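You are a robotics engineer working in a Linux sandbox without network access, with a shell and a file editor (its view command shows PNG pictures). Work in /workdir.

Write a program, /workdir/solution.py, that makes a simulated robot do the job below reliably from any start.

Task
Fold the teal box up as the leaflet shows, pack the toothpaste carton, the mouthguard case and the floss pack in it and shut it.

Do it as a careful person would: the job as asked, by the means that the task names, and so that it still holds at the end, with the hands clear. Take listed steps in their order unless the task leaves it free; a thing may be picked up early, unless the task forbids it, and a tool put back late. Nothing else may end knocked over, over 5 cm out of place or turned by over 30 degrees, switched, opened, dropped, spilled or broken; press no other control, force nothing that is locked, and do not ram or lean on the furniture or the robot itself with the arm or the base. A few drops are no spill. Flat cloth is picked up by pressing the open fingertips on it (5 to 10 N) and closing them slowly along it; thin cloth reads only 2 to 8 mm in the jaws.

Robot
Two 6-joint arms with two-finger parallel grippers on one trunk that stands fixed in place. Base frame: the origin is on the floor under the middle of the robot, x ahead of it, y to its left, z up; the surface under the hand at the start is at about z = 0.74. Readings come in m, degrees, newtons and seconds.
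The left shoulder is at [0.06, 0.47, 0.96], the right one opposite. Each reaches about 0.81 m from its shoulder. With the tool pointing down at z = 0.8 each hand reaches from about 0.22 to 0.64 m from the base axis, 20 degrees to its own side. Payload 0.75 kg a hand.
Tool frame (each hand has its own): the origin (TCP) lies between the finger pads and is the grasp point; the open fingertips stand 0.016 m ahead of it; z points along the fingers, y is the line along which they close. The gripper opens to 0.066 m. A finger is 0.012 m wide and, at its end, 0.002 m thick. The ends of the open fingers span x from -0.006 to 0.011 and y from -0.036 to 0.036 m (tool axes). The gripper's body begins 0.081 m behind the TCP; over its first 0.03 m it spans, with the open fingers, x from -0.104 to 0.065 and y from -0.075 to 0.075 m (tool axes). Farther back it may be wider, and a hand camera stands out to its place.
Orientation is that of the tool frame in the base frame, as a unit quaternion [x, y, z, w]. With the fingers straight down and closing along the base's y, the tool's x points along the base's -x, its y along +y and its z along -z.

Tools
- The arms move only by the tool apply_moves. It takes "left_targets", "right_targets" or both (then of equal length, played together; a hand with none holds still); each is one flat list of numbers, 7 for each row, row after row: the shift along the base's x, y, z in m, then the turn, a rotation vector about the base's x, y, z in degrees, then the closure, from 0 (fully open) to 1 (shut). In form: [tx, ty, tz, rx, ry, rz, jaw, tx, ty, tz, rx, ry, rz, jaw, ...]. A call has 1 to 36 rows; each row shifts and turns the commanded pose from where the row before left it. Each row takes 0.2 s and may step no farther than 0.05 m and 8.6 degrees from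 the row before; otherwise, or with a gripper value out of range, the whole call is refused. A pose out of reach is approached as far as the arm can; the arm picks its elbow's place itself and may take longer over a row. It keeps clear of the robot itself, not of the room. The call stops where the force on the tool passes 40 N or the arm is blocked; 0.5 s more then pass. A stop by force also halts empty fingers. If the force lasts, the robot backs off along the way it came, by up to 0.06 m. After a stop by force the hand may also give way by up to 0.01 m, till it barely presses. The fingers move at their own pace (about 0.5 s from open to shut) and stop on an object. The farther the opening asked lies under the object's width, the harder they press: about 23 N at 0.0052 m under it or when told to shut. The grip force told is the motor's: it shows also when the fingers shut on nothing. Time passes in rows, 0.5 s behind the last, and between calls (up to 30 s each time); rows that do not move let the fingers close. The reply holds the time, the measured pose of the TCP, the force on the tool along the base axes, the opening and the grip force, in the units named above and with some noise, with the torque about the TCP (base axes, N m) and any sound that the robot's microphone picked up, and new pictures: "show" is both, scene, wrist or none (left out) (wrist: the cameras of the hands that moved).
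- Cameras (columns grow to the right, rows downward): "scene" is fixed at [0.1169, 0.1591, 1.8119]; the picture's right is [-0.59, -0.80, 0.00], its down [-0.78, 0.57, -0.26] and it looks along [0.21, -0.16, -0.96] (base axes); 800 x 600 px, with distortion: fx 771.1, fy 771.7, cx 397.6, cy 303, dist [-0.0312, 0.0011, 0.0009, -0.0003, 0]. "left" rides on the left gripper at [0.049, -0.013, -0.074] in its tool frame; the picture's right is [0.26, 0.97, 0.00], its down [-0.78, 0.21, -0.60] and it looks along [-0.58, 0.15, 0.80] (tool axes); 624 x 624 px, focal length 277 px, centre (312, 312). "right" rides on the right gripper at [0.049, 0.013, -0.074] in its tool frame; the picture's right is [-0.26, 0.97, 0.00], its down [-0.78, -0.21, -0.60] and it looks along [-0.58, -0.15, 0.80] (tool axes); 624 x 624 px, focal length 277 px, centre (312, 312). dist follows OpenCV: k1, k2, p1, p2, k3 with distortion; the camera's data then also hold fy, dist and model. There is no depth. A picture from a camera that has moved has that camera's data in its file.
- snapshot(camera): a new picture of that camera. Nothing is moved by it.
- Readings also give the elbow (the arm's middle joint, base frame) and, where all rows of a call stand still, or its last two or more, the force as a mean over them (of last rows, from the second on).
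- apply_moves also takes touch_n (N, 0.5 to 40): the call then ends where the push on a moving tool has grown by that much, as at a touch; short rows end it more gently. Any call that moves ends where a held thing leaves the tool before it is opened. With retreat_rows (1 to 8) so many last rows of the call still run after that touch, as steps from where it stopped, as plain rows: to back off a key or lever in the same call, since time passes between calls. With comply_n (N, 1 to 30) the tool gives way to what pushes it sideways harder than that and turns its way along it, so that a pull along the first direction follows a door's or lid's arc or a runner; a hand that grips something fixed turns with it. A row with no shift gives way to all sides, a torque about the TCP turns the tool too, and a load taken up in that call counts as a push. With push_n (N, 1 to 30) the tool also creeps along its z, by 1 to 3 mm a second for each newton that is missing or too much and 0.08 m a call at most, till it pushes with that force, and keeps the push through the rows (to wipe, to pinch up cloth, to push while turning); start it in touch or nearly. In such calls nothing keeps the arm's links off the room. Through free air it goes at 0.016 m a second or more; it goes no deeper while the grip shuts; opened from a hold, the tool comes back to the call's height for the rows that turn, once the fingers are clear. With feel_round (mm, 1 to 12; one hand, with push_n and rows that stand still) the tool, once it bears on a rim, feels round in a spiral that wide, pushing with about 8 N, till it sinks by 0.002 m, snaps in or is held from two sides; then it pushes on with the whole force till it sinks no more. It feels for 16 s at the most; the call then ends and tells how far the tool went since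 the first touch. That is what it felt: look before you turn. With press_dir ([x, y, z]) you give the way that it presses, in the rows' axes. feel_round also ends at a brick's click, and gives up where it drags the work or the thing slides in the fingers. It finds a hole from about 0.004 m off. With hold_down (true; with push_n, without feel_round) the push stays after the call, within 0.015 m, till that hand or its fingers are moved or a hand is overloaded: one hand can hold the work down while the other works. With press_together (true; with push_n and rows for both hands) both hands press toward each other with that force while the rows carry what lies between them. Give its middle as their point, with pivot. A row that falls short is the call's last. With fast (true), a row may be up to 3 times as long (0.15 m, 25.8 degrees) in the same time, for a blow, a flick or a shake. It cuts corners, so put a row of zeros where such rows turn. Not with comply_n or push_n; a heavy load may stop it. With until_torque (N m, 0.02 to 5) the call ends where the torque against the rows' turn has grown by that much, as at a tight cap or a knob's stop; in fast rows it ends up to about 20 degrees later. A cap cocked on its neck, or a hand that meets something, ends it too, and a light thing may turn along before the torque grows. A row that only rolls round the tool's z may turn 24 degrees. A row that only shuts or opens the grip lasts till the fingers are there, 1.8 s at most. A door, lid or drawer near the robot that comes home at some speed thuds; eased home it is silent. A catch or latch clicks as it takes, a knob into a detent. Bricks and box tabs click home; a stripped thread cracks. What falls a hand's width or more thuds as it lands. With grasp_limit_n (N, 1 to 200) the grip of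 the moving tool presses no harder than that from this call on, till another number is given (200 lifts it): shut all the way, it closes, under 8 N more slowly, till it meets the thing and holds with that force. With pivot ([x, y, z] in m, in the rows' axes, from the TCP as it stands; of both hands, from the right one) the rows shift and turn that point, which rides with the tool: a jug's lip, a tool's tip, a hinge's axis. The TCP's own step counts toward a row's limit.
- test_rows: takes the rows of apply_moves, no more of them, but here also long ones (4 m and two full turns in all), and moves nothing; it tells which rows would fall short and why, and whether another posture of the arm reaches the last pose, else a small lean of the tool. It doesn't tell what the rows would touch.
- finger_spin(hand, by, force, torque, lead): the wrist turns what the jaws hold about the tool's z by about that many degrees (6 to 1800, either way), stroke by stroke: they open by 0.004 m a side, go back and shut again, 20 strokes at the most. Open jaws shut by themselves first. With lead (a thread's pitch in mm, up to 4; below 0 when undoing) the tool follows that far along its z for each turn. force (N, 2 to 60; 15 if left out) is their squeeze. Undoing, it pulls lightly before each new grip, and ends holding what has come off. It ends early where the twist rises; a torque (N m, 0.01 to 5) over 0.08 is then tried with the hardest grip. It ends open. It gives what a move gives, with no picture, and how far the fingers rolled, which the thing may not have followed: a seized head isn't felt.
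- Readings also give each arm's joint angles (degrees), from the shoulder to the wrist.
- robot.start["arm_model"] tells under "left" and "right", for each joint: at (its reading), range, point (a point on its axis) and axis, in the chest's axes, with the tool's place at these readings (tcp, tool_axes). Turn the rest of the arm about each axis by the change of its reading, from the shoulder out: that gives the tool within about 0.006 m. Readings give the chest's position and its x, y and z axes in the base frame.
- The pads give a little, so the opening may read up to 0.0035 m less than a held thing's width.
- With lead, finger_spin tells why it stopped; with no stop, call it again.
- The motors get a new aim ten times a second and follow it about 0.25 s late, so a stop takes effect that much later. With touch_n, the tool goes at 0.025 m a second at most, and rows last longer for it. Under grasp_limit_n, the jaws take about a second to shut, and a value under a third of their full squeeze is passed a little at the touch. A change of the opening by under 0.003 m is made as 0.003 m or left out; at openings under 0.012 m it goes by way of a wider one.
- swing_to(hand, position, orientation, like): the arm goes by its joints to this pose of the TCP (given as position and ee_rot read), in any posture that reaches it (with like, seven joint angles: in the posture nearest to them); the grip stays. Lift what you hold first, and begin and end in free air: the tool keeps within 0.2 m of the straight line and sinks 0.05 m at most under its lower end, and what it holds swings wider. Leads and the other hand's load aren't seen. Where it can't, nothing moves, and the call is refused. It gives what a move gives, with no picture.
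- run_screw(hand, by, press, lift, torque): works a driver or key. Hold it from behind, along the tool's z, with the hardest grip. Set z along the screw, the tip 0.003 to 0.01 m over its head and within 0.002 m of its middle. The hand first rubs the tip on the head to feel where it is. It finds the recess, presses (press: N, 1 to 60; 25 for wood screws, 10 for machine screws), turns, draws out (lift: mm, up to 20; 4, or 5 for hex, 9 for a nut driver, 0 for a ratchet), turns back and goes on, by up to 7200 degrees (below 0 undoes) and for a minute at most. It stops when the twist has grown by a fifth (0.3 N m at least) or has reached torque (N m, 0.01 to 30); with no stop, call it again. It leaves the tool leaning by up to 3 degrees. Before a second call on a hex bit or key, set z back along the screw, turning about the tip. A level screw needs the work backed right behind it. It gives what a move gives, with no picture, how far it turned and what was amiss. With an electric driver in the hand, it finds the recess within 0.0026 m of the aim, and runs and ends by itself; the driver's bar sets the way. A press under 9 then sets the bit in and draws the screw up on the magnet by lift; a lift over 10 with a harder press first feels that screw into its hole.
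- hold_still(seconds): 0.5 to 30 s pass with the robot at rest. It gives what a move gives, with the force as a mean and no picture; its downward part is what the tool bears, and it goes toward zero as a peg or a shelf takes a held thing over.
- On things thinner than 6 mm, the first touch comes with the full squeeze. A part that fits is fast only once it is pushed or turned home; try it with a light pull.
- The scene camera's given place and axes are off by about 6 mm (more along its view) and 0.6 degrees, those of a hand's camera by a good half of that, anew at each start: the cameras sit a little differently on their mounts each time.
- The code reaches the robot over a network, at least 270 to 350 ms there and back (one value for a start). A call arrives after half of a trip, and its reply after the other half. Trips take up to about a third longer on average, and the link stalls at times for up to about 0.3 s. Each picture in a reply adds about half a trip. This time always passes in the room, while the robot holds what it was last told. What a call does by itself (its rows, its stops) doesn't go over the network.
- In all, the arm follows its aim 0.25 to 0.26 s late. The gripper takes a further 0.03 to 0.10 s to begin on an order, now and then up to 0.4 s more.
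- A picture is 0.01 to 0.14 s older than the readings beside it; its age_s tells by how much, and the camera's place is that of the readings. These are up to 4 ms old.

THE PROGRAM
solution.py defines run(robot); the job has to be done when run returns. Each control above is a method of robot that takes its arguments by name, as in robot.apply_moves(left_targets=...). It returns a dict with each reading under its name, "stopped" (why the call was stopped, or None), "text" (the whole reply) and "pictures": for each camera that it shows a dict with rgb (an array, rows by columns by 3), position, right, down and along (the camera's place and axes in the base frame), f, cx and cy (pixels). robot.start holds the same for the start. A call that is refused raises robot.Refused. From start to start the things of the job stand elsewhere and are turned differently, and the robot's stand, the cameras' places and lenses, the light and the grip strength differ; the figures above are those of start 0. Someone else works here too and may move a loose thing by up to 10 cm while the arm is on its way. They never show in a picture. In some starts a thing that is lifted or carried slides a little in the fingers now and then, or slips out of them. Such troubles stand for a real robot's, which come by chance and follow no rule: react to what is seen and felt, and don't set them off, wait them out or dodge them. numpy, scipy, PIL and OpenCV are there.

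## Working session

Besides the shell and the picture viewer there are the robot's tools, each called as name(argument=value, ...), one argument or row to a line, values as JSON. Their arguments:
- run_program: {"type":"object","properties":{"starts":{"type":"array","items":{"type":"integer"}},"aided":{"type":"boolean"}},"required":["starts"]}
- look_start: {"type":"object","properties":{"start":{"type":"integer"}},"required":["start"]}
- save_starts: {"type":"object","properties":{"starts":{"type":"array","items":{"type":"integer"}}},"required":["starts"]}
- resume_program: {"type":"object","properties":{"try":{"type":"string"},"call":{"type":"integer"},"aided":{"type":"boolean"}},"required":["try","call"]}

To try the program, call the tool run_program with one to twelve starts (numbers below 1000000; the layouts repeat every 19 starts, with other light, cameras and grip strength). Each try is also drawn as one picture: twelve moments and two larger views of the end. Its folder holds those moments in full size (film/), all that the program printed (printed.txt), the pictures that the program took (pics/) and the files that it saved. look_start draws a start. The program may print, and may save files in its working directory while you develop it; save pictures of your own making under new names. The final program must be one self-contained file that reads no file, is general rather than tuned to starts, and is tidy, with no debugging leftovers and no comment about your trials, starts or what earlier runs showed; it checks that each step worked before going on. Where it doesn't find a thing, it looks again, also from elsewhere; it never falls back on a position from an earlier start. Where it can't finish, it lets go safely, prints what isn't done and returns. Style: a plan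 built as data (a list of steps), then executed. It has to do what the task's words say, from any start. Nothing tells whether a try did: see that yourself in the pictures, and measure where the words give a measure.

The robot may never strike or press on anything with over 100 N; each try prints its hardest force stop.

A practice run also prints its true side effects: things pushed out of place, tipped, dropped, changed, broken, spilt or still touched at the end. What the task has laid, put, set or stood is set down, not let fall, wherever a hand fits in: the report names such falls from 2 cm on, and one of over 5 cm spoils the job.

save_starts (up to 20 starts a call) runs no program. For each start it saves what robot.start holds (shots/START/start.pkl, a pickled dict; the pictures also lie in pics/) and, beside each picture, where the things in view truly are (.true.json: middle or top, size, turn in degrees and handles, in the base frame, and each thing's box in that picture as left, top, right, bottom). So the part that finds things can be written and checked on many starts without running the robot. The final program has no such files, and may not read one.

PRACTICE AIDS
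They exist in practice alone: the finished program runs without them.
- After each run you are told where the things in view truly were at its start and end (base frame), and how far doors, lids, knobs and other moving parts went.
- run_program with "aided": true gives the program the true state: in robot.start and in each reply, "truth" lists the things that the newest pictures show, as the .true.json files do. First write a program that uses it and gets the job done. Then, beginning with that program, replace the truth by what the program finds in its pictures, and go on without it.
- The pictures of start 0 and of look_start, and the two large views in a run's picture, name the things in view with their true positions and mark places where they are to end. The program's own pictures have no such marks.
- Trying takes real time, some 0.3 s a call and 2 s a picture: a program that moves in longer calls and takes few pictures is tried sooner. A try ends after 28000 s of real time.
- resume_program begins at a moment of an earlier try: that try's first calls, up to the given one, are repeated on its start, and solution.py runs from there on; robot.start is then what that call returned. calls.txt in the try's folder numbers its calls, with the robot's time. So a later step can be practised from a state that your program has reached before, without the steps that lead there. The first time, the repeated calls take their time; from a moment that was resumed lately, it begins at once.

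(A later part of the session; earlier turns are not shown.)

View /workdir/v/a.png

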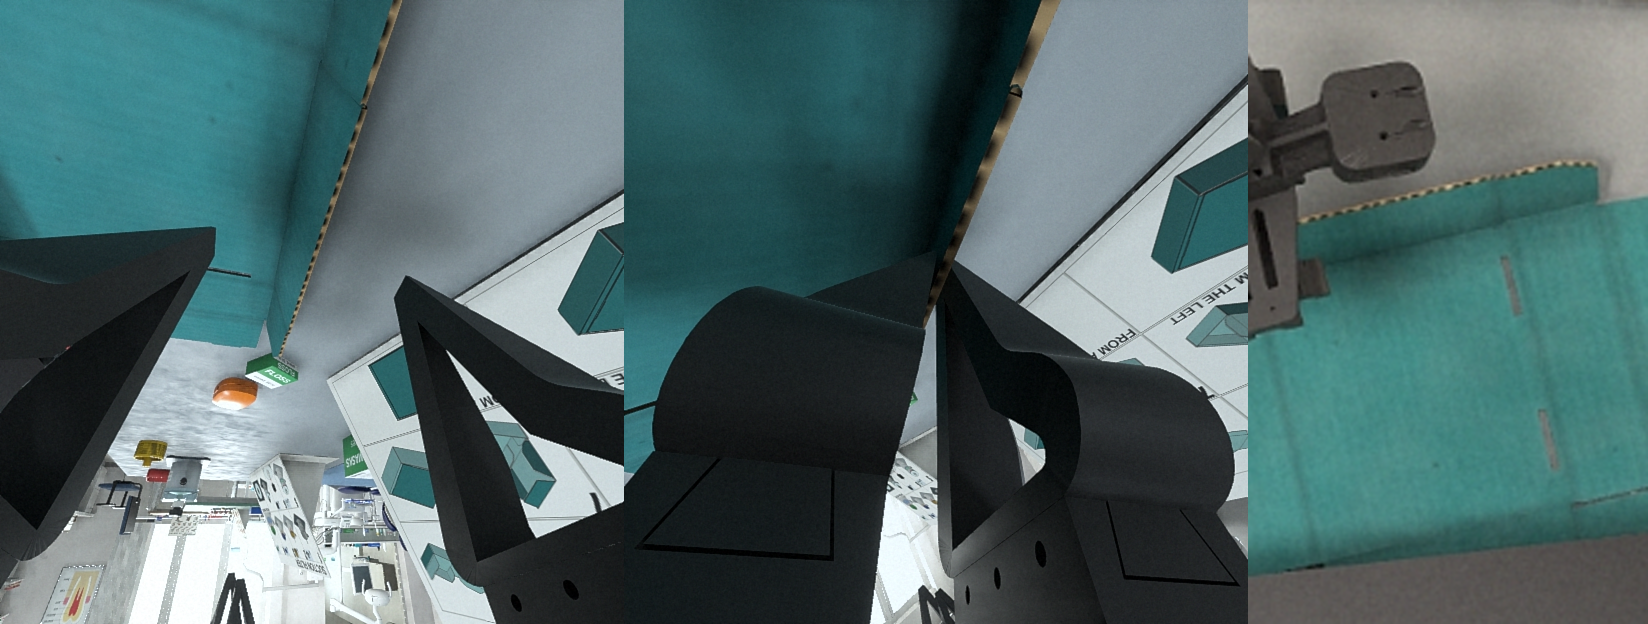

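```bash
cd /workdir; ls; ls dev runs; wc -l dev/*.py; cat dev/base0.py dev/kin.py dev/model.py
```

```text
dev
pics
runs
shots
solution.py
start0
v
dev:
an.py
arm.py
base0.py
cal1.py
cal2.py
cal3.py
cal4.py
cal_004_start17.pkl
fing.py
fing2.py
fit0.py
kin.py
lib0.py
m.sh
model.py
mont.py
p1.py
p2.py
p3.py
p4.py
p5.py
p6.py
p7.py
p8.py
p9.py
rect0.py
top.py

runs:
002_start14
003_start1
004_start17
004_start21
005_start1
006_start17
007_start17
008_start17
009_start17
010_start17
011_start17
012_start17
013_start17
014_start17
015_start17
016_start17
    6 dev/an.py
  114 dev/arm.py
   59 dev/base0.py
   19 dev/cal1.py
   32 dev/cal2.py
   27 dev/cal3.py
   23 dev/cal4.py
   19 dev/fing.py
   55 dev/fing2.py
   66 dev/fit0.py
   24 dev/kin.py
  322 dev/lib0.py
   59 dev/model.py
   15 dev/mont.py
   23 dev/p1.py
   20 dev/p2.py
   27 dev/p3.py
   16 dev/p4.py
   18 dev/p5.py
   21 dev/p6.py
   23 dev/p7.py
   37 dev/p8.py
   40 dev/p9.py
   27 dev/rect0.py
   16 dev/top.py
 1108 total
import numpy as np, cv2, pickle, json, time, copy
from scipy.spatial.transform import Rotation as Rot
np.set_printoptions(precision=4, suppress=True, linewidth=200)
def unit(v):
    v=np.asarray(v,float); return v/np.linalg.norm(v)
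def frame(z,y):
    z=unit(z); y=np.asarray(y,float); y=unit(y-z*(y@z)); return np.column_stack([np.cross(y,z),y,z])
def rv(v): return Rot.from_rotvec(v,degrees=True).as_matrix()
DOWN=frame([0,0,-1],[0,1,0])
CAM={'left':(np.array([0.049,-0.013,-0.074]),np.array([[0.26,0.97,0],[-0.78,0.21,-0.6],[-0.58,0.15,0.8]]).T),
     'right':(np.array([0.049,0.013,-0.074]),np.array([[-0.26,0.97,0],[-0.78,-0.21,-0.6],[-0.58,-0.15,0.8]]).T)}
class Bot:
    def __init__(s,robot):
        s.r=robot; s.last=robot.start; s.log=[]
        s.cmd={h:s.meas(h) for h in('left','right')}
        s.jaw={h:1-robot.start[h+'_grip_width']/0.066 for h in('left','right')}
        s.jaw={h:float(np.clip(v,0,1)) for h,v in s.jaw.items()}
        s.rec('start',robot.start)
    def meas(s,h):
        return np.array(s.last[h+'_position']),Rot.from_quat(s.last[h+'_ee_rot']).as_matrix()
    def rec(s,tag,r):
        s.log.append((tag,r,{h:(p.copy(),R.copy()) for h,(p,R) in s.cmd.items()}))
        if 'left_position' in r: s.last=r
    def save(s):
        pickle.dump(s.log,open('log.pkl','wb'))
    def rows(s,h,path,step,turn):
        p,R=s.cmd[h]; out=[]
        for (q,Q,j) in path:
            q=np.asarray(q,float)
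            w=Rot.from_matrix(Q@R.T).as_rotvec(degrees=True)
            n=int(max(1,np.ceil(np.linalg.norm(q-p)/step),np.ceil(np.linalg.norm(w)/turn)))
            j=s.jaw[h] if j is None else j
            s.jaw[h]=j
            out+=[[*((q-p)/n),*(w/n),j]]*n
            p,R=q,Q
        s.cmd[h]=(p,R)
        return out
    def go(s,tag='',step=0.04,turn=8,show='none',left=None,right=None,**kw):
        rows={h:s.rows(h,pa,step,turn) for h,pa in(('left',left),('right',right)) if pa}
        n=max(len(v) for v in rows.values())
        for h in rows: rows[h]+=[[0]*6+[s.jaw[h]]]*(n-len(rows[h]))
        for i in range(0,n,36):
            a={h+'_targets':[float(x) for r in v[i:i+36] for x in r] for h,v in rows.items()}
            if show!='none' and i+36>=n: a['show']=show
            r=s.r.apply_moves(**a,**kw)
            s.rec(tag,r)
            if r['stopped']: print('STOP',tag,r['stopped']); break
        for h in rows: s.tell(tag,h)
        return r
    def tell(s,tag,h):
        p,R=s.meas(h)
        print(f"{tag:14s} {h:5s} t={s.last['time_s']:.1f} p={p} err={(p-s.cmd[h][0])*1000} rot={Rot.from_matrix(R@s.cmd[h][1].T).as_rotvec(degrees=True).round(1)} F={s.last[h+'_contact_force']} w={s.last[h+'_grip_width']} q={s.last[h+'_joint angles']}")
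    def snap(s,cam,tag=''):
        r=s.r.snapshot(camera=cam); s.rec(tag,r); return r
def camlook(h,pos,along,down):
    z=unit(along); y=np.asarray(down,float); y=unit(y-z*(y@z)); Rc=np.column_stack([np.cross(y,z),y,z])
    C=Rot.from_matrix(CAM[h][1]).as_matrix()
    R=Rc@C.T
    return np.asarray(pos)-R@CAM[h][0],R,None
SIGN={'left':np.array([-1,1,1,-1,1,-1]),'right':np.ones(6)}
SH={'left':np.array([0.06,0.47,0.96]),'right':np.array([0.06,-0.47,0.96])}
UP=np.array([0.05955,0,0.3]); FORE=0.3; HAND=0.2
def rz(a): c,s=np.cos(a),np.sin(a); return np.array([[c,-s,0],[s,c,0],[0,0,1.]])
def ry(a): c,s=np.cos(a),np.sin(a); return np.array([[c,0,s],[0,1.,0],[-s,0,c]])
def rx(a): c,s=np.cos(a),np.sin(a); return np.array([[1.,0,0],[0,c,-s],[0,s,c]])
def fk(h,q,jac=False):
    R1=rz(q[0]); R2=R1@ry(q[1]); e=SH[h]+R2@UP; R3=R2@ry(q[2]); w=e+R3[:,2]*FORE
    R4=R3@rz(q[3]); R5=R4@ry(q[4]); R=R5@rz(q[5]); p=w+R[:,2]*HAND
    if not jac: return p,R
    ax=np.array([[0,0,1],R1[:,1],R1[:,1],R3[:,2],R4[:,1],R[:,2]]); at=np.array([SH[h],SH[h],e,w,w,w])
    return p,R,np.vstack([np.cross(ax,p-at).T,ax.T])
def ik(h,p,R,near):
    w=p-R[:,2]*HAND-SH[h]; q1=np.arctan2(w[1],w[0]); r=np.hypot(w[0],w[1]); d=np.hypot(r,w[2]); L=np.linalg.norm(UP); off=np.arctan2(UP[0],UP[2])
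    c=(d*d-L*L-FORE**2)/(2*L*FORE)
    b=np.arccos(np.clip(c,-1,1)); a=np.arctan2(r,w[2])-np.arctan2(FORE*np.sin(b),L+FORE*np.cos(b))
    q2=a-off; q3=b+off
    M=(rz(q1)@ry(q2+q3)).T@R; best=None
    for s in(1,-1):
        q=np.array([q1,q2,q3,np.arctan2(s*M[1,2],s*M[0,2]),s*np.arccos(np.clip(M[2,2],-1,1)),np.arctan2(s*M[2,1],-s*M[2,0])])
        q[[3,5]]+=2*np.pi*np.round((near[[3,5]]-q[[3,5]])/(2*np.pi))
        if best is None or np.abs(q-near).sum()<np.abs(best-near).sum(): best=q
    return best
def qread(h,r): return np.radians(np.array(r[h+'_joint angles'])[[0,1,3,4,5,6]])*SIGN[h]
def mirror(poly): return [(-x,y) for x,y in poly[::-1]]
def flip(poly): return [(x,-y) for x,y in poly[::-1]]
def both(half): return half+mirror(half)
_EAR=[(88.6,73.3),(137.6,73.3),(137.6,112.4),(127.8,132.4),(89.6,132.4)]
_SIDE=[(86.5,-73.3),(139.5,-73.3),(139.5,73.3),(86.5,73.3)]
_WING=[(82.2,134.7),(89.8,137.1),(99.6,142.5),(108.9,153),(118.3,167.4),(127.4,185.2),(127.4,249.2),(82.2,266.1)]
# name: parent, point on the crease, crease axis, outline (mm, flat blank)
PANELS={
 'floor':(None,None,None,both([(86.5,-76.5),(86.5,76.5)])),
 'near':('floor',(-86.5,0),(0,1),mirror(_SIDE)),
 'far':('floor',(86.5,0),(0,-1),_SIDE),
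 'near front ear':('near',(0,-73.3),(-1,0),flip(mirror(_EAR))),
 'far front ear':('far',(0,-73.3),(-1,0),flip(_EAR)),
 'near back ear':('near',(0,73.3),(1,0),mirror(_EAR)),
 'far back ear':('far',(0,73.3),(1,0),_EAR),
 'front':('floor',(0,-76.5),(-1,0),both([(86.5,-129.6),(86.5,-76.5)])),
 'top':('front',(0,-129.6),(-1,0),both([(83.5,-136.4),(83.5,-129.6)])),
 'inner':('top',(0,-136.4),(-1,0),both([(81,-186.7),(83.5,-136.4)])),
 'back':('floor',(0,76.5),(1,0),both([(86.5,76.5),(86.5,129.6)])),
 'lid':('back',(0,129.6),(1,0),both([(82.2,129.6),(82.2,273.1)])),
 'near wing':('lid',(-82.2,0),(0,1),mirror(_WING)),
 'far wing':('lid',(82.2,0),(0,-1),_WING),
 'flap':('lid',(0,273.1),(1,0),both([(77,273.1),(65.3,318.6)]))}
NAMES=list(PANELS)
TRUE={'left side':'near','right side':'far','left front ear':'near front ear','right front ear':'far front ear','left back ear':'near back ear','right back ear':'far back ear','front wall':'front','wall top':'top','inner wall':'inner','back wall':'back','lid':'lid','left lid wing':'near wing','right lid wing':'far wing','lid flap':'flap'}
TABLE=0.74; HALF=0.0015
def hom(R,p):
    T=np.eye(4); T[:3,:3]=R; T[:3,3]=p; return T
def app(T,X): return np.asarray(X)@T[:3,:3].T+T[:3,3]
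def flat(xy,z=0.0):
    xy=np.atleast_2d(np.asarray(xy,float))/1000
    return np.column_stack([xy,np.full(len(xy),z)])
def frames(pose,ang):
    """pose: x, y, yaw; ang: name -> degrees"""
    T={'floor':hom(rz(pose[2]),[pose[0],pose[1],TABLE+HALF])}
    for n in NAMES[1:]:
        par,at,ax,_=PANELS[n]; R=rv(np.array([*ax,0.])*ang.get(n,0)); a=flat(at)[0]
        T[n]=T[par]@hom(R,a-R@a)
    return T
def truth_state(r):
    T={t['name']:t for t in r['truth']}
    ang={TRUE[n[9:]]:t['now'] for n,t in T.items() if n[9:] in TRUE}
    b=T.get('teal box')
    return (np.array([*b['centre'][:2],np.radians(b['yaw'])]) if b else None),ang
def cam_of(pic): return hom(np.linalg.qr(np.eye(3))[0]@Rot.from_matrix(np.column_stack([pic['right'],pic['down'],pic['along']])).as_matrix(),pic['position'])
def project(pic,C,X):
    Y=(X-C[:3,3])@C[:3,:3]; z=np.maximum(Y[:,2],1e-3); x,y=Y[:,0]/z,Y[:,1]/z
    if 'dist' in pic:
        k1,k2,p1,p2,k3=pic['dist']; r=np.minimum(x*x+y*y,2); g=1+r*(k1+r*(k2+r*k3))
        x,y=x*g+2*p1*x*y+p2*(r+2*x*x),y*g+p1*(r+2*y*y)+2*p2*x*y
    return np.column_stack([pic['f']*x+pic['cx']-0.5,pic.get('fy',pic['f'])*y+pic['cy']-0.5]),Y[:,2]
def draw(pic,C,T,im=None,col=(0,0,255),s=1):
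    if im is None: im=cv2.resize(pic['rgb'][...,::-1].copy(),None,fx=s,fy=s,interpolation=cv2.INTER_CUBIC)
    for n in NAMES:
        side=np.sign((C[:3,3]-T[n][:3,3])@T[n][:3,2])
        u,z=project(pic,C,app(T[n],flat(PANELS[n][3],side*HALF)))
        for i in range(len(u)):
            if z[i]>0.01 and z[i-1]>0.01: cv2.line(im,*[tuple(np.int32(((v+0.5)*s-0.5)*16)) for v in(u[i],u[i-1])],col,1,cv2.LINE_AA,4)
    return im
```

```bash
cd /workdir; cat dev/fit0.py dev/arm.py dev/p9.py; cat dev/an.py dev/m.sh
```

```text
from scipy.ndimage import map_coordinates
def _edges():
    out=[]
    for n in NAMES:
        P=np.array(PANELS[n][3],float)
        if np.cross(np.r_[P[1]-P[0],0],np.r_[P[2]-P[1],0])[2]<0: P=P[::-1]
        for a,b in zip(P,np.roll(P,-1,0)):
            L=np.linalg.norm(b-a); k=int(max(1,L//3.5)); t=(b-a)/L
            for s in (np.arange(k)+0.5)/k: out.append((NAMES.index(n),*(a+(b-a)*s),t[1],-t[0]))
    E=np.array(out)
    keep=np.ones(len(E),bool)
    for n in NAMES:
        P=np.array(PANELS[n][3],np.float32)
        for i,e in enumerate(E):
            if any(cv2.pointPolygonTest(P,(e[1]+d*e[3],e[2]+d*e[4]),False)>=0 for d in(0.5,2,4)): keep[i]=False
    keep&=~((E[:,2]<-186)&(np.abs(np.abs(E[:,1])-47)<18))
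    return E[keep]
EDG=_edges()
def features(pic):
    if '_f' not in pic:
        im=cv2.GaussianBlur(pic['rgb'].astype(np.float32),(0,0),0.7); R,G,B=im[...,0],im[...,1],im[...,2]
        lin=(G+B)/2-R
        teal=((np.minimum(G,B)-R)/(G+R+20)>0.13)&(B<1.25*G)&(G<1.5*B)
        dark=cv2.morphologyEx(((im.max(2)<62)&~teal).astype(np.uint8),cv2.MORPH_OPEN,np.ones((7,7),np.uint8))
        pic['_f']=lin,teal.astype(np.float32),cv2.dilate(dark,np.ones((5,5),np.uint8)).astype(np.float32)
    return pic['_f']
def match(pic,C,X,N,rng):
    lin,teal,dark=features(pic)
    u,z=project(pic,C,X); t=project(pic,C,X+np.cross([0,0,1],N)*1e-3)[0]-u
    n=np.column_stack([t[:,1],-t[:,0]]); n/=np.linalg.norm(n,axis=1)[:,None]+1e-9
    n*=np.sign(np.sum(n*(project(pic,C,X+N*1e-3)[0]-u),1))[:,None]
    s=np.arange(-rng-3,rng+3.01,0.5); U=u[:,None]+n[:,None]*s[None,:,None]
    get=lambda im,c=0: map_coordinates(im,[U[...,1],U[...,0]],order=1,cval=c)
    f,tl,dk=get(lin),get(teal),get(dark,1)
    g=f[:,4:-8]-f[:,8:-4]
    g=np.where((tl[:,:-12]>0.9)&(tl[:,12:]<0.1)&(dk[:,6:-6]<0.1),g,0)
    s=s[6:-6]; k=np.argmax(g*np.exp(-0.5*(s/rng)**2),1); i=np.arange(len(k)); kk=np.clip(k,1,len(s)-2)
    a,b,c=g[i,kk-1],g[i,kk],g[i,kk+1]
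    d=s[k]+0.5*np.clip((a-c)/(2*(a-2*b+c)-1e-6),-0.5,0.5)
    ok=(g[i,k]>8)&(z>0.02)
    return ok,u+n*d[:,None],n
def move_cam(C,x): return hom(Rot.from_rotvec(x[3:]).as_matrix()@C[:3,:3],C[:3,3]+x[:3])
def fit_flat(pic,C0,pose):
    T=frames(pose,{})['floor']; X=app(T,flat(EDG[:,1:3],HALF)); N=flat(EDG[:,3:5]*1000)@T[:3,:3].T
    lin,teal,dark=features(pic)
    Xi,Xo=X-N*0.008,X+N*0.008
    sm=cv2.GaussianBlur((2*teal-1)*(1-dark),(0,0),2)
    best=None
    for a in np.radians(np.arange(-8,8.1,2)):
      for b in np.radians(np.arange(-8,8.1,2)):
        for c in np.radians(np.arange(-6,6.1,3)):
            x=np.r_[0,0,0,C0[:3,:3]@[a,b,c]]; C=move_cam(C0,x)
            ui,uo=project(pic,C,Xi[::3])[0],project(pic,C,Xo[::3])[0]
            sc=map_coordinates(sm,ui.T[::-1],order=0).sum()-map_coordinates(sm,uo.T[::-1],order=0).sum()
            if best is None or sc>best[0]: best=sc,x
    x=best[1]
    sig=np.r_[[0.015]*3,[0.1]*3]
    for rng in(16,12,8,5,3,3):
        ok,u,n=match(pic,move_cam(C0,x),X,N,rng)
        res=lambda x: np.sum((project(pic,move_cam(C0,x),X[ok])[0]-u[ok])*n[ok],1)
        for it in range(3):
            r=res(x); J=np.column_stack([(res(x+1e-5*e)-r)/1e-5 for e in np.eye(6)])
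            w=1/(1+(r/(rng/5))**2)
            H=J.T@(J*w[:,None])+np.diag(sig**-2)
            x=x-np.linalg.solve(H,J.T@(w*r)+x/sig**2)
    return move_cam(C0,x),x,int(ok.sum()),np.median(np.abs(r)) if ok.any() else 9,np.linalg.inv(H)
PLAY=np.radians([0.15,1.05,0.37,0.12,0.2,0.1])
SAG=np.radians([0,0.18,0.03,0.3,0.15,0])
TIP=np.array([0.0039,0,0.016]); OPEN=0.066
MOUNT={'left':hom(rv([-31.16,-23.97,72.43]),[0.0488,-0.0127,-0.0743]),'right':hom(rv([-25.67,-33.36,100.80]),[0.0488,0.0127,-0.0743])}
def gtau(h,q):
    p,R,J=fk(h,q,True); e=SH[h]+rz(q[0])@ry(q[1])@UP; w=p-R[:,2]*HAND
    ax=J[3:].T; at=[SH[h],SH[h],e,w,w,w]
    ms=[(0.8,SH[h]+0.7*(e-SH[h]),1),(0.75,(e+w)/2,2),(0.85,w+0.09*R[:,2]-0.015*R[:,0],5)]
    return np.array([sum(9.81*m*(ax[j][1]*(c-at[j])[0]-ax[j][0]*(c-at[j])[1]) for m,c,k in ms if j<=k) for j in range(6)])
def finger_outline(w):
    X=[];Tn=[]
    for s in(1,-1):
        for t in np.arange(2,30,1.5):
            X.append([8.72+0.207*t,s*(w/2+2.5+0.414*t),16-t]); Tn.append(np.array([0.207,s*0.414,-1])*s)
            X.append([-0.96-0.35*t,s*(w/2+0.094*t),16-t]); Tn.append(-np.array([-0.35,s*0.094,-1])*s)
        for t in np.linspace(0.15,0.85,10):
            X.append([-0.96+9.68*t,s*w/2,16]); Tn.append(np.array([1,0,0])*s)
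    return np.array(X)/1000,np.array(Tn)
def fit_mount(h,pic,w):
    X,Tn=finger_outline(w*1000); grey=cv2.GaussianBlur(pic['rgb'].max(2).astype('f4'),(0,0),0.7)
    x=np.zeros(6); sig=np.r_[[0.003]*3,[0.005]*3]
    for rng in(24,16,10,5,3):
        C=move_cam(MOUNT[h],x)
        u=project(pic,C,X)[0]; t=project(pic,C,X+Tn*1e-4)[0]-u; n=np.column_stack([t[:,1],-t[:,0]]); n/=np.linalg.norm(n,axis=1)[:,None]
        s=np.arange(-rng-3,rng+3.01,0.5); U=u[:,None]+n[:,None]*s[None,:,None]
        f=map_coordinates(grey,[U[...,1],U[...,0]],order=1)
        g=np.where(f[:,:-12]<70,f[:,8:-4]-f[:,4:-8],0); s=s[6:-6]
        k=np.argmax(g,1); i=np.arange(len(k)); kk=np.clip(k,1,len(s)-2); a,b,c=g[i,kk-1],g[i,kk],g[i,kk+1]
        d=s[k]+0.5*np.clip((a-c)/(2*(a-2*b+c)-1e-6),-0.5,0.5)
        ok=g[i,k]>15; u=(u+n*d[:,None])[ok]; n=n[ok]
        res=lambda x: np.sum((project(pic,move_cam(MOUNT[h],x),X[ok])[0]-u)*n,1)
        for it in range(4):
            r=res(x); J=np.column_stack([(res(x+1e-5*e)-r)/1e-5 for e in np.eye(6)]); wt=1/(1+(r/(rng/5))**2)
            x=x-np.linalg.solve(J.T@(J*wt[:,None])+np.diag(sig**-2),J.T@(wt*r)+x/sig**2)
    return move_cam(MOUNT[h],x),np.mean(np.abs(r)<0.5)*ok.mean()
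class Arm:
    def __init__(s,h,r):
        s.h=h; s.shift=np.zeros(3); s.offset=np.zeros(6); s.slack=np.zeros(6); s.mount=MOUNT[h]
        s.read(r); s.anchor(); s.jaw=float(np.clip(1-s.width/OPEN,0,1))
    def read(s,r):
        h=s.h
        s.q=qread(h,r); q=ik(h,np.array(r[h+'_position']),Rot.from_quat(r[h+'_ee_rot']).as_matrix(),s.q)
        p,R,J=fk(h,s.q,True); d=np.array(r[h+'_position'])-p
        s.q=s.q+J[:3].T@np.linalg.solve(J[:3]@J[:3].T+1e-2*np.eye(3),d)
        s.width=r[h+'_grip_width']; s.force=np.array(r[h+'_contact_force'])
    def lead(s,q): return fk(s.h,q+s.slack-SAG*gtau(s.h,q))
    def anchor(s): s.goal=s.q.copy(); s.aim=s.lead(s.q)
    def pose(s,q=None):
        p,R=fk(s.h,(s.q if q is None else q)+s.offset); return p+R@TIP+s.shift,R
    def camera(s):
        p,R=fk(s.h,s.q+s.offset); return hom(R,p+s.shift)@s.mount
    def rows(s,path,step,turn):
        p,R=s.pose(s.goal); out=[]
        for w in path:
            q,Q=np.asarray(w[0],float),w[1]; s.jaw=s.jaw if len(w)<3 or w[2] is None else w[2]
            st=w[3] if len(w)>3 else step
            v=Rot.from_matrix(Q@R.T).as_rotvec(degrees=True)
            n=int(max(1,np.ceil(np.linalg.norm(q-p)/st),np.ceil(np.linalg.norm(v)/turn)))
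            for f in np.arange(1,n+1)/n:
                Rk=rv(v*f)@R; j=ik(s.h,p+(q-p)*f-Rk@TIP-s.shift,Rk,s.goal+s.offset)-s.offset
                if j[1]>np.radians(69) or j[2]<np.radians(25): print('LIMIT',s.h,np.degrees(j).round())
                s.slack=np.clip(s.slack+10*(j-s.goal),-PLAY,PLAY); s.goal=j
                a=s.lead(j); d=a[0]-s.aim[0]; t=Rot.from_matrix(a[1]@s.aim[1].T).as_rotvec(degrees=True); s.aim=a
                m=int(max(1,np.ceil(np.linalg.norm(d)/0.0495),np.ceil(np.linalg.norm(t)/8.5)))
                out+=[[*(d/m),*(t/m),s.jaw]]*m
            p,R=q,Q
        return out
class Rig:
    loud=True
    def __init__(s,robot):
        s.r=robot; s.last=robot.start; s.log=[]; s.arm={h:Arm(h,robot.start) for h in('left','right')}
        s.L,s.R=s.arm['left'],s.arm['right']; s.ang={}; s.tpose=None; s.rec('start',robot.start)
    def rec(s,tag,r):
        if 'left_position' in r:
            s.last=r
            for a in s.arm.values(): a.read(r)
        if r.get('truth'):
            p,a=truth_state(r); s.ang.update(a); s.tpose=p if p is not None else s.tpose
        s.log.append((tag,r,{h:copy.deepcopy(a.__dict__) for h,a in s.arm.items()}))
    def save(s): pickle.dump(s.log,open('log.pkl','wb'))
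    def go(s,tag='',step=0.03,turn=6,show='none',left=None,right=None,free=True,**kw):
        rows={h:s.arm[h].rows(pa,step,turn) for h,pa in(('left',left),('right',right)) if pa}
        n=max(len(v) for v in rows.values())
        for h in rows: rows[h]+=[[0]*6+[s.arm[h].jaw]]*(n-len(rows[h]))
        for i in range(0,n,36):
            a={h+'_targets':[float(x) for r in v[i:i+36] for x in r] for h,v in rows.items()}
            if show!='none' and i+36>=n: a['show']=show
            r=s.r.apply_moves(**a,**kw); s.rec(tag,r)
            if 'out of reach' in r['text']: print('REACH',r['text'].split('out of reach')[1][:160]); free=True; break
            if r['stopped']: print('STOP',tag,r['stopped']); free=True; break
        for h in rows:
            a=s.arm[h]; p,R=a.pose(); g,G=a.pose(a.goal)
            if s.loud: print(f"{tag:7s} {h[0]} err={((p-g)*1000).round(1)} F={a.force.round().astype(int)} w={a.width*1000:.1f}"+(' '+r['text'].split('sound')[1].split('\n')[0] if 'sound' in r['text'] else ''))
            if free: a.anchor()
        if r.get("truth") and s.loud: s.state()
        return r
    def state(s):
        t=[t for t in s.log[-1][1].get('truth',[]) if t['name']=='teal box']
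        print('      ',' '.join(map(str,(*t[0]['centre'],t[0]['yaw'],t[0]['tilt']))) if t else '',{k:round(v) for k,v in s.ang.items() if abs(v)>0.6})
    def snap(s,cam,tag=''):
        r=s.r.snapshot(camera=cam); s.rec(tag,r); return r['pictures'][cam]
    def calib(s,h,pic):
        a=s.arm[h]; a.mount,ok=fit_mount(h,pic,a.width); print('mount',h,((a.mount-MOUNT[h])[:3,3]*1000).round(1),round(ok,2))
    def look_flat(s,h,pic,pose):
        a=s.arm[h]; C,x,n,e,cov=fit_flat(pic,a.camera(),pose); T=C@np.linalg.inv(a.mount)
        old=a.pose()[0]
        p,R,J=fk(h,a.q+a.offset,True); d=np.r_[T[:3,3]-p,Rot.from_matrix(T[:3,:3]@R.T).as_rotvec()]
        P=np.diag(np.radians([0.7,1,1,1.5,1.5,1.5])**2); N=np.diag(np.r_[[0.001]*3,[0.003]*3]**2)
        a.offset=a.offset+P@J.T@np.linalg.solve(J@P@J.T+N,d); a.shift=T[:3,3]-fk(h,a.q+a.offset)[0]
        if s.loud: print("look",h,n,round(e,2),((a.pose()[0]-old)*1000).round(1))
def lean(x,y): return unit([-np.tan(np.radians(x)),-np.tan(np.radians(y)),-1])
class BoxFrame:
    def __init__(s,pose): s.T=hom(rz(pose[2]),[pose[0],pose[1],TABLE])
    def __call__(s,p,R,*more): return (app(s.T,np.array(p,float)/1000),s.T[:3,:3]@R,*more)
def run(robot):
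    b=Rig(robot); b.loud=False
    def say(t): print(t,f"{b.ang['far']:.0f} w={b.L.width*1000:.1f} f={b.last['left_finger_force']} F={b.L.force.round()}",b.tpose.round(3))
    try:
        for h in('left','right'): b.calib(h,robot.start['pictures'][h])
        Y=20; t0,t1,dz=-4,48,-6
        for k in range(3):
            pose=b.tpose; B=BoxFrame(pose)
            def at(x,z,tilt,w=66,j=None):
                R=frame(lean(-tilt,0),[1,0,0]); return B(np.array([x,Y,z])+w/2*R[:,1],R,j)
            r=b.go('over',left=[at(77,60,t0,j=0)],show='wrist')
            if k==0: b.look_flat('left',r['pictures']['left'],pose)
            r=b.go('near',left=[at(77,15,t0)],step=0.015,show='wrist')
            if k==0: b.look_flat('left',r['pictures']['left'],pose)
            b.go('press',left=[at(77,dz,t0)],step=0.004,free=False)
            b.go('pinch',left=[at(77,dz,t0,66,1)],free=False,grasp_limit_n=8); say('pinch')
            b.go(f'tilt',left=[at(84,dz,t,50,1) for t in np.linspace(t0,t1,8)[1:]],turn=8,free=False,show='wrist'); say('tilt')
            
            b.go('open',left=[at(84,dz,t1,50,0)]*2+[at(84,60,t1,50,0)],show='both'); say('open')
            if b.ang['far']>15: break
        B=BoxFrame(b.tpose)
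        def cl(th,r=36,j=None,dx=0,dz=0,psi=15):
            t,p=np.radians([th,psi]); u=np.array([np.cos(t),0,np.sin(t)]); R=frame(-(np.cos(p)*u+np.sin(p)*np.array([0,1,0])),[np.sin(t),0,-np.cos(t)])
            return B(np.array([86.5+dx,Y,1.5+dz])+r*u,R,j)
        b.go('out',left=[cl(65,0,dx=28,dz=60)])
        b.go('down',left=[cl(65,0,dx=28,dz=17)],step=0.015)
        b.go('in',left=[cl(65,0,dx=16,dz=16)],step=0.01,show='wrist'); say('in')
        b.go('close',left=[cl(65,0,1,16,16)]+[cl(65,30,j=1)],step=0.005,show='wrist',grasp_limit_n=200,free=False); say('close')
        cur=65
        for th,n,sec in((125,0,0),(125,1,5),(125,1,10),(125,1,30),(125,2,30),(125,4,30),(125,8,30)):
            b.go(f'to{th}',left=[cl(t,30) for t in np.linspace(cur,th,6)[1:]],free=False,show='wrist'); say(f'{th} {n*sec}s')
            for i in range(n): robot.hold_still(seconds=sec)
            cur=th-30
            b.go('open',left=[cl(th,30,j=0)]*2+[cl(th-15,30),cl(cur,30),cl(cur-15,30)],free=False,show='wrist'); say('open')
            if n<8: b.go('close',left=[cl(cur,30,j=1)],free=False)
        b.go('up',left=[cl(cur,100)],show='both'); say('up')
        for i in range(2):
            robot.hold_still(seconds=30); b.snap('left'); say('wait')
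    finally:
        b.save()
import sys,glob
exec(open('/workdir/dev/lib0.py').read())
def load(run):
    return pickle.load(open(glob.glob(f'/workdir/runs/{run}*')[0]+'/log.pkl','rb'))
def arm_of(d):
    a=Arm.__new__(Arm); a.__dict__=d; return a
#!/bin/bash
# m.sh run cols height name...
r=$(ls -d /workdir/runs/$1* | head -1); c=$2; h=$3; shift 3; f=""
for n in "$@"; do f="$f $r/pics/$n.png"; done
python3 /workdir/dev/mont.py /workdir/v/a.png $c $h $f
```

```bash
cd /workdir; cat dev/mont.py; ls runs/016_start17/pics | head -80; cat shots/17/pics/000_scene.true.json | head -c 3500
```

```text
import sys, cv2, numpy as np
def mont(files,out,cols=3,h=624,labels=None):
    ims=[]
    for i,f in enumerate(files):
        im=cv2.imread(f) if isinstance(f,str) else f
        s=h/im.shape[0]
        im=cv2.resize(im,None,fx=s,fy=s,interpolation=cv2.INTER_AREA if s<1 else cv2.INTER_CUBIC)
        lab=labels[i] if labels else (f.split('/')[-1][:-4] if isinstance(f,str) else str(i))
        cv2.putText(im,lab,(4,16),0,0.55,(0,0,0),3); cv2.putText(im,lab,(4,16),0,0.55,(0,255,255),1)
        ims.append(im)
    rows=[np.hstack(ims[i:i+cols]) for i in range(0,len(ims),cols)]
    W=max(r.shape[1] for r in rows)
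    cv2.imwrite(out,np.vstack([np.pad(r,((0,0),(0,W-r.shape[1]),(0,0))) for r in rows]))
if __name__=='__main__':
    mont(sys.argv[4:],sys.argv[1],int(sys.argv[2]),int(sys.argv[3]))
000_left.json
000_left.png
000_right.json
000_right.png
000_scene.json
000_scene.png
001_left.json
001_left.png
002_left.json
002_left.png
007_left.json
007_left.png
008_left.json
008_left.png
008_scene.json
008_scene.png
012_left.json
012_left.png
013_left.json
013_left.png
014_left.json
014_left.png
016_left.json
016_left.png
019_left.json
019_left.png
022_left.json
022_left.png
025_left.json
025_left.png
028_left.json
028_left.png
031_left.json
031_left.png
034_left.json
034_left.png
037_left.json
037_left.png
042_left.json
042_left.png
044_left.json
044_left.png
053_left.json
053_left.png
055_left.json
055_left.png
072_left.json
072_left.png
073_left.json
073_left.png
073_scene.json
073_scene.png
076_left.json
076_left.png
078_left.json
078_left.png
{"time_s": 0.0, "things": [{"name": "teal box", "centre": [0.3, 0.05, 0.741], "size": [0.173, 0.153, 0.003], "yaw": 7.0, "tilt": 0, "foot_top_z": [0.74, 0.743], "box": [269, 229, 396, 367]}, {"name": "toothpaste carton", "centre": [0.227, -0.228, 0.753], "size": [0.118, 0.034, 0.027], "yaw": 95.0, "tilt": 0, "foot_top_z": [0.74, 0.767], "box": [483, 303, 571, 344]}, {"name": "teal box inside", "top": [0.3, 0.051, 0.743], "size": [0.146, 0.116], "yaw": 7.0}, {"name": "mouthguard case", "centre": [0.385, -0.273, 0.752], "size": [0.07, 0.056, 0.025], "yaw": -102.0, "tilt": 0, "foot_top_z": [0.74, 0.765], "box": [516, 197, 566, 237]}, {"name": "floss pack", "centre": [0.417, -0.183, 0.75], "size": [0.05, 0.046, 0.02], "yaw": -33.0, "tilt": 0, "foot_top_z": [0.74, 0.76], "box": [457, 179, 500, 225]}, {"name": "teal box right side", "centre": [0.412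, 0.064, 0.741], "moves": "turns", "axis": [0.13, -0.99, 0.0], "pivot": [0.386, 0.061, 0.741], "now": -0.0, "shut_open": [90.0, 0.0], "box": [266, 202, 367, 252]}, {"name": "teal box front wall", "centre": [0.313, -0.053, 0.741], "moves": "turns", "axis": [-0.99, -0.13, 0.0], "pivot": [0.31, -0.026, 0.741], "now": -0.0, "shut_open": [90.0, 0.0], "box": [369, 220, 432, 341]}, {"name": "teal box right front ear", "centre": [0.425, -0.038, 0.741], "handles": [[0.424, -0.061, 0.741]], "moves": "turns", "axis": [-0.99, -0.13, 0.0], "pivot": [0.422, -0.009, 0.741], "now": -0.0, "shut_open": [90.0, 0.0], "box": [360, 192, 405, 228]}, {"name": "teal box back wall", "centre": [0.287, 0.152, 0.741], "moves": "turns", "axis": [0.99, 0.13, 0.0], "pivot": [0.291, 0.126, 0.741], "now": -0.0, "shut_open": [90.0, 0.0], "box": [234, 253, 293, 374]}, {"name": "teal box right back ear", "centre": [0.399, 0.166, 0.741], "handles": [[0.392, 0.188, 0.741]], "moves": "turns", "axis": [0.99, 0.13, 0.0], "pivot": [0.404, 0.137, 0.741], "now": 0.0, "shut_open": [90.0, 0.0], "box": [230, 230, 271, 259]}, {"name": "teal box wall top", "centre": [0.317, -0.082, 0.741], "moves": "turns", "axis": [-0.99, -0.13, 0.0], "pivot": [0.317, -0.079, 0.741], "now": -0.0, "shut_open": [90.0, 0.0], "box": [403, 222, 435, 330]}, {"name": "teal box left side", "centre": [0.188, 0.035, 0.741], "moves": "turns", "axis": [-0.13, 0.99, 0.0], "pivot": [0.214, 0.039, 0.741], "now": -0.0, "shut_open": [90.0, 0.0], "box": [294, 342, 400, 379]}, {"name": "teal box inner wall", "centre": [0.321, -0.112, 0.741], "handles": [[0.323, -0.13, 0.741]], "moves": "turns", "axis": [-0.99, -0.13, 0.0], "pivot": [0.317, -0.086, 0.741], "now": -0.0, "shut_open": [90.0, 0.0], "box": [408, 216, 469, 330]}, {"name": "teal box left front ear",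 "centre": [0.201, -0.066, 0.741], "handles": [[0.214, -0.087, 0.741]], "moves": "turns", "axis": [-0.99, -0.13, 0.0], "pivot": [0.197, -0.037, 0.741], "now": -0.0, "shut_open": [90.0, 0.0], "box": [394, 334, 441, 367]}, {"name": "teal box left back ear", "centre": [0.175, 0.137, 0.741], "handles": [[0.183, 0.161, 0.741]], "moves": "turns", "axis": [0.99, 0.13, 0.0], "pivot": [0.178, 0.108, 0.741], "now": 0.0, "shut_open": [90.0, 0.0], "box": [255, 367, 298, 383]}, {"name": "teal box lid", "centre": [0.275, 0.249, 0.741], "moves": "turns", "axis": [0.99, 0.13, 0.0], "pivot": [0.284, 0.178, 0.741], "now": 0.0, "shut_open": [90.0, 0.0], "box": [141, 263, 256, 394]}]}
```

View /workdir/start0/pics/000_scene.png

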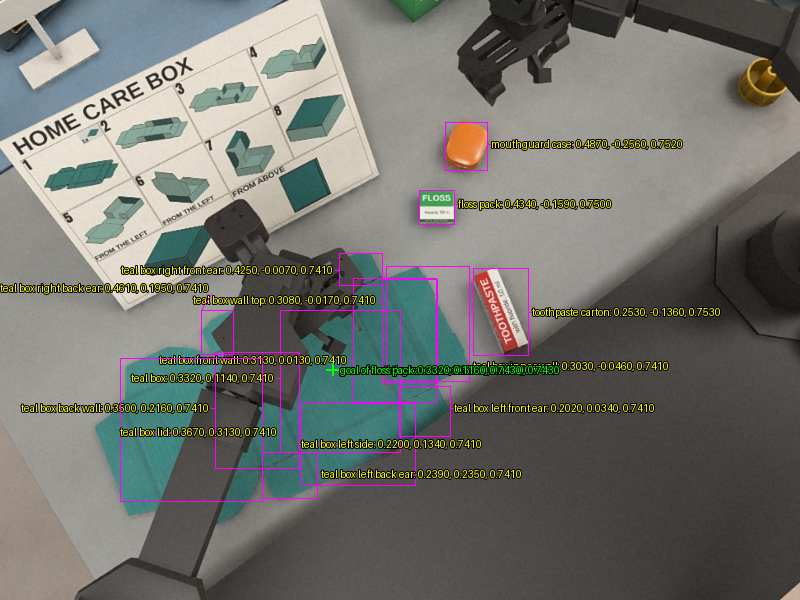

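```bash
cd /workdir; python3 - <<'E'
import cv2,numpy as np
r='runs/016_start17/pics/'
a=cv2.imread(r+'078_left.png'); b=cv2.imread(r+'073_scene.png'); c=cv2.imread(r+'002_left.png')
b=cv2.resize(b[150:400,130:470],None,fx=2.496,fy=2.496,interpolation=cv2.INTER_CUBIC)
cv2.imwrite('v/a.png',np.hstack([a,b[:624]]))
E
```

```text
(no output)
```

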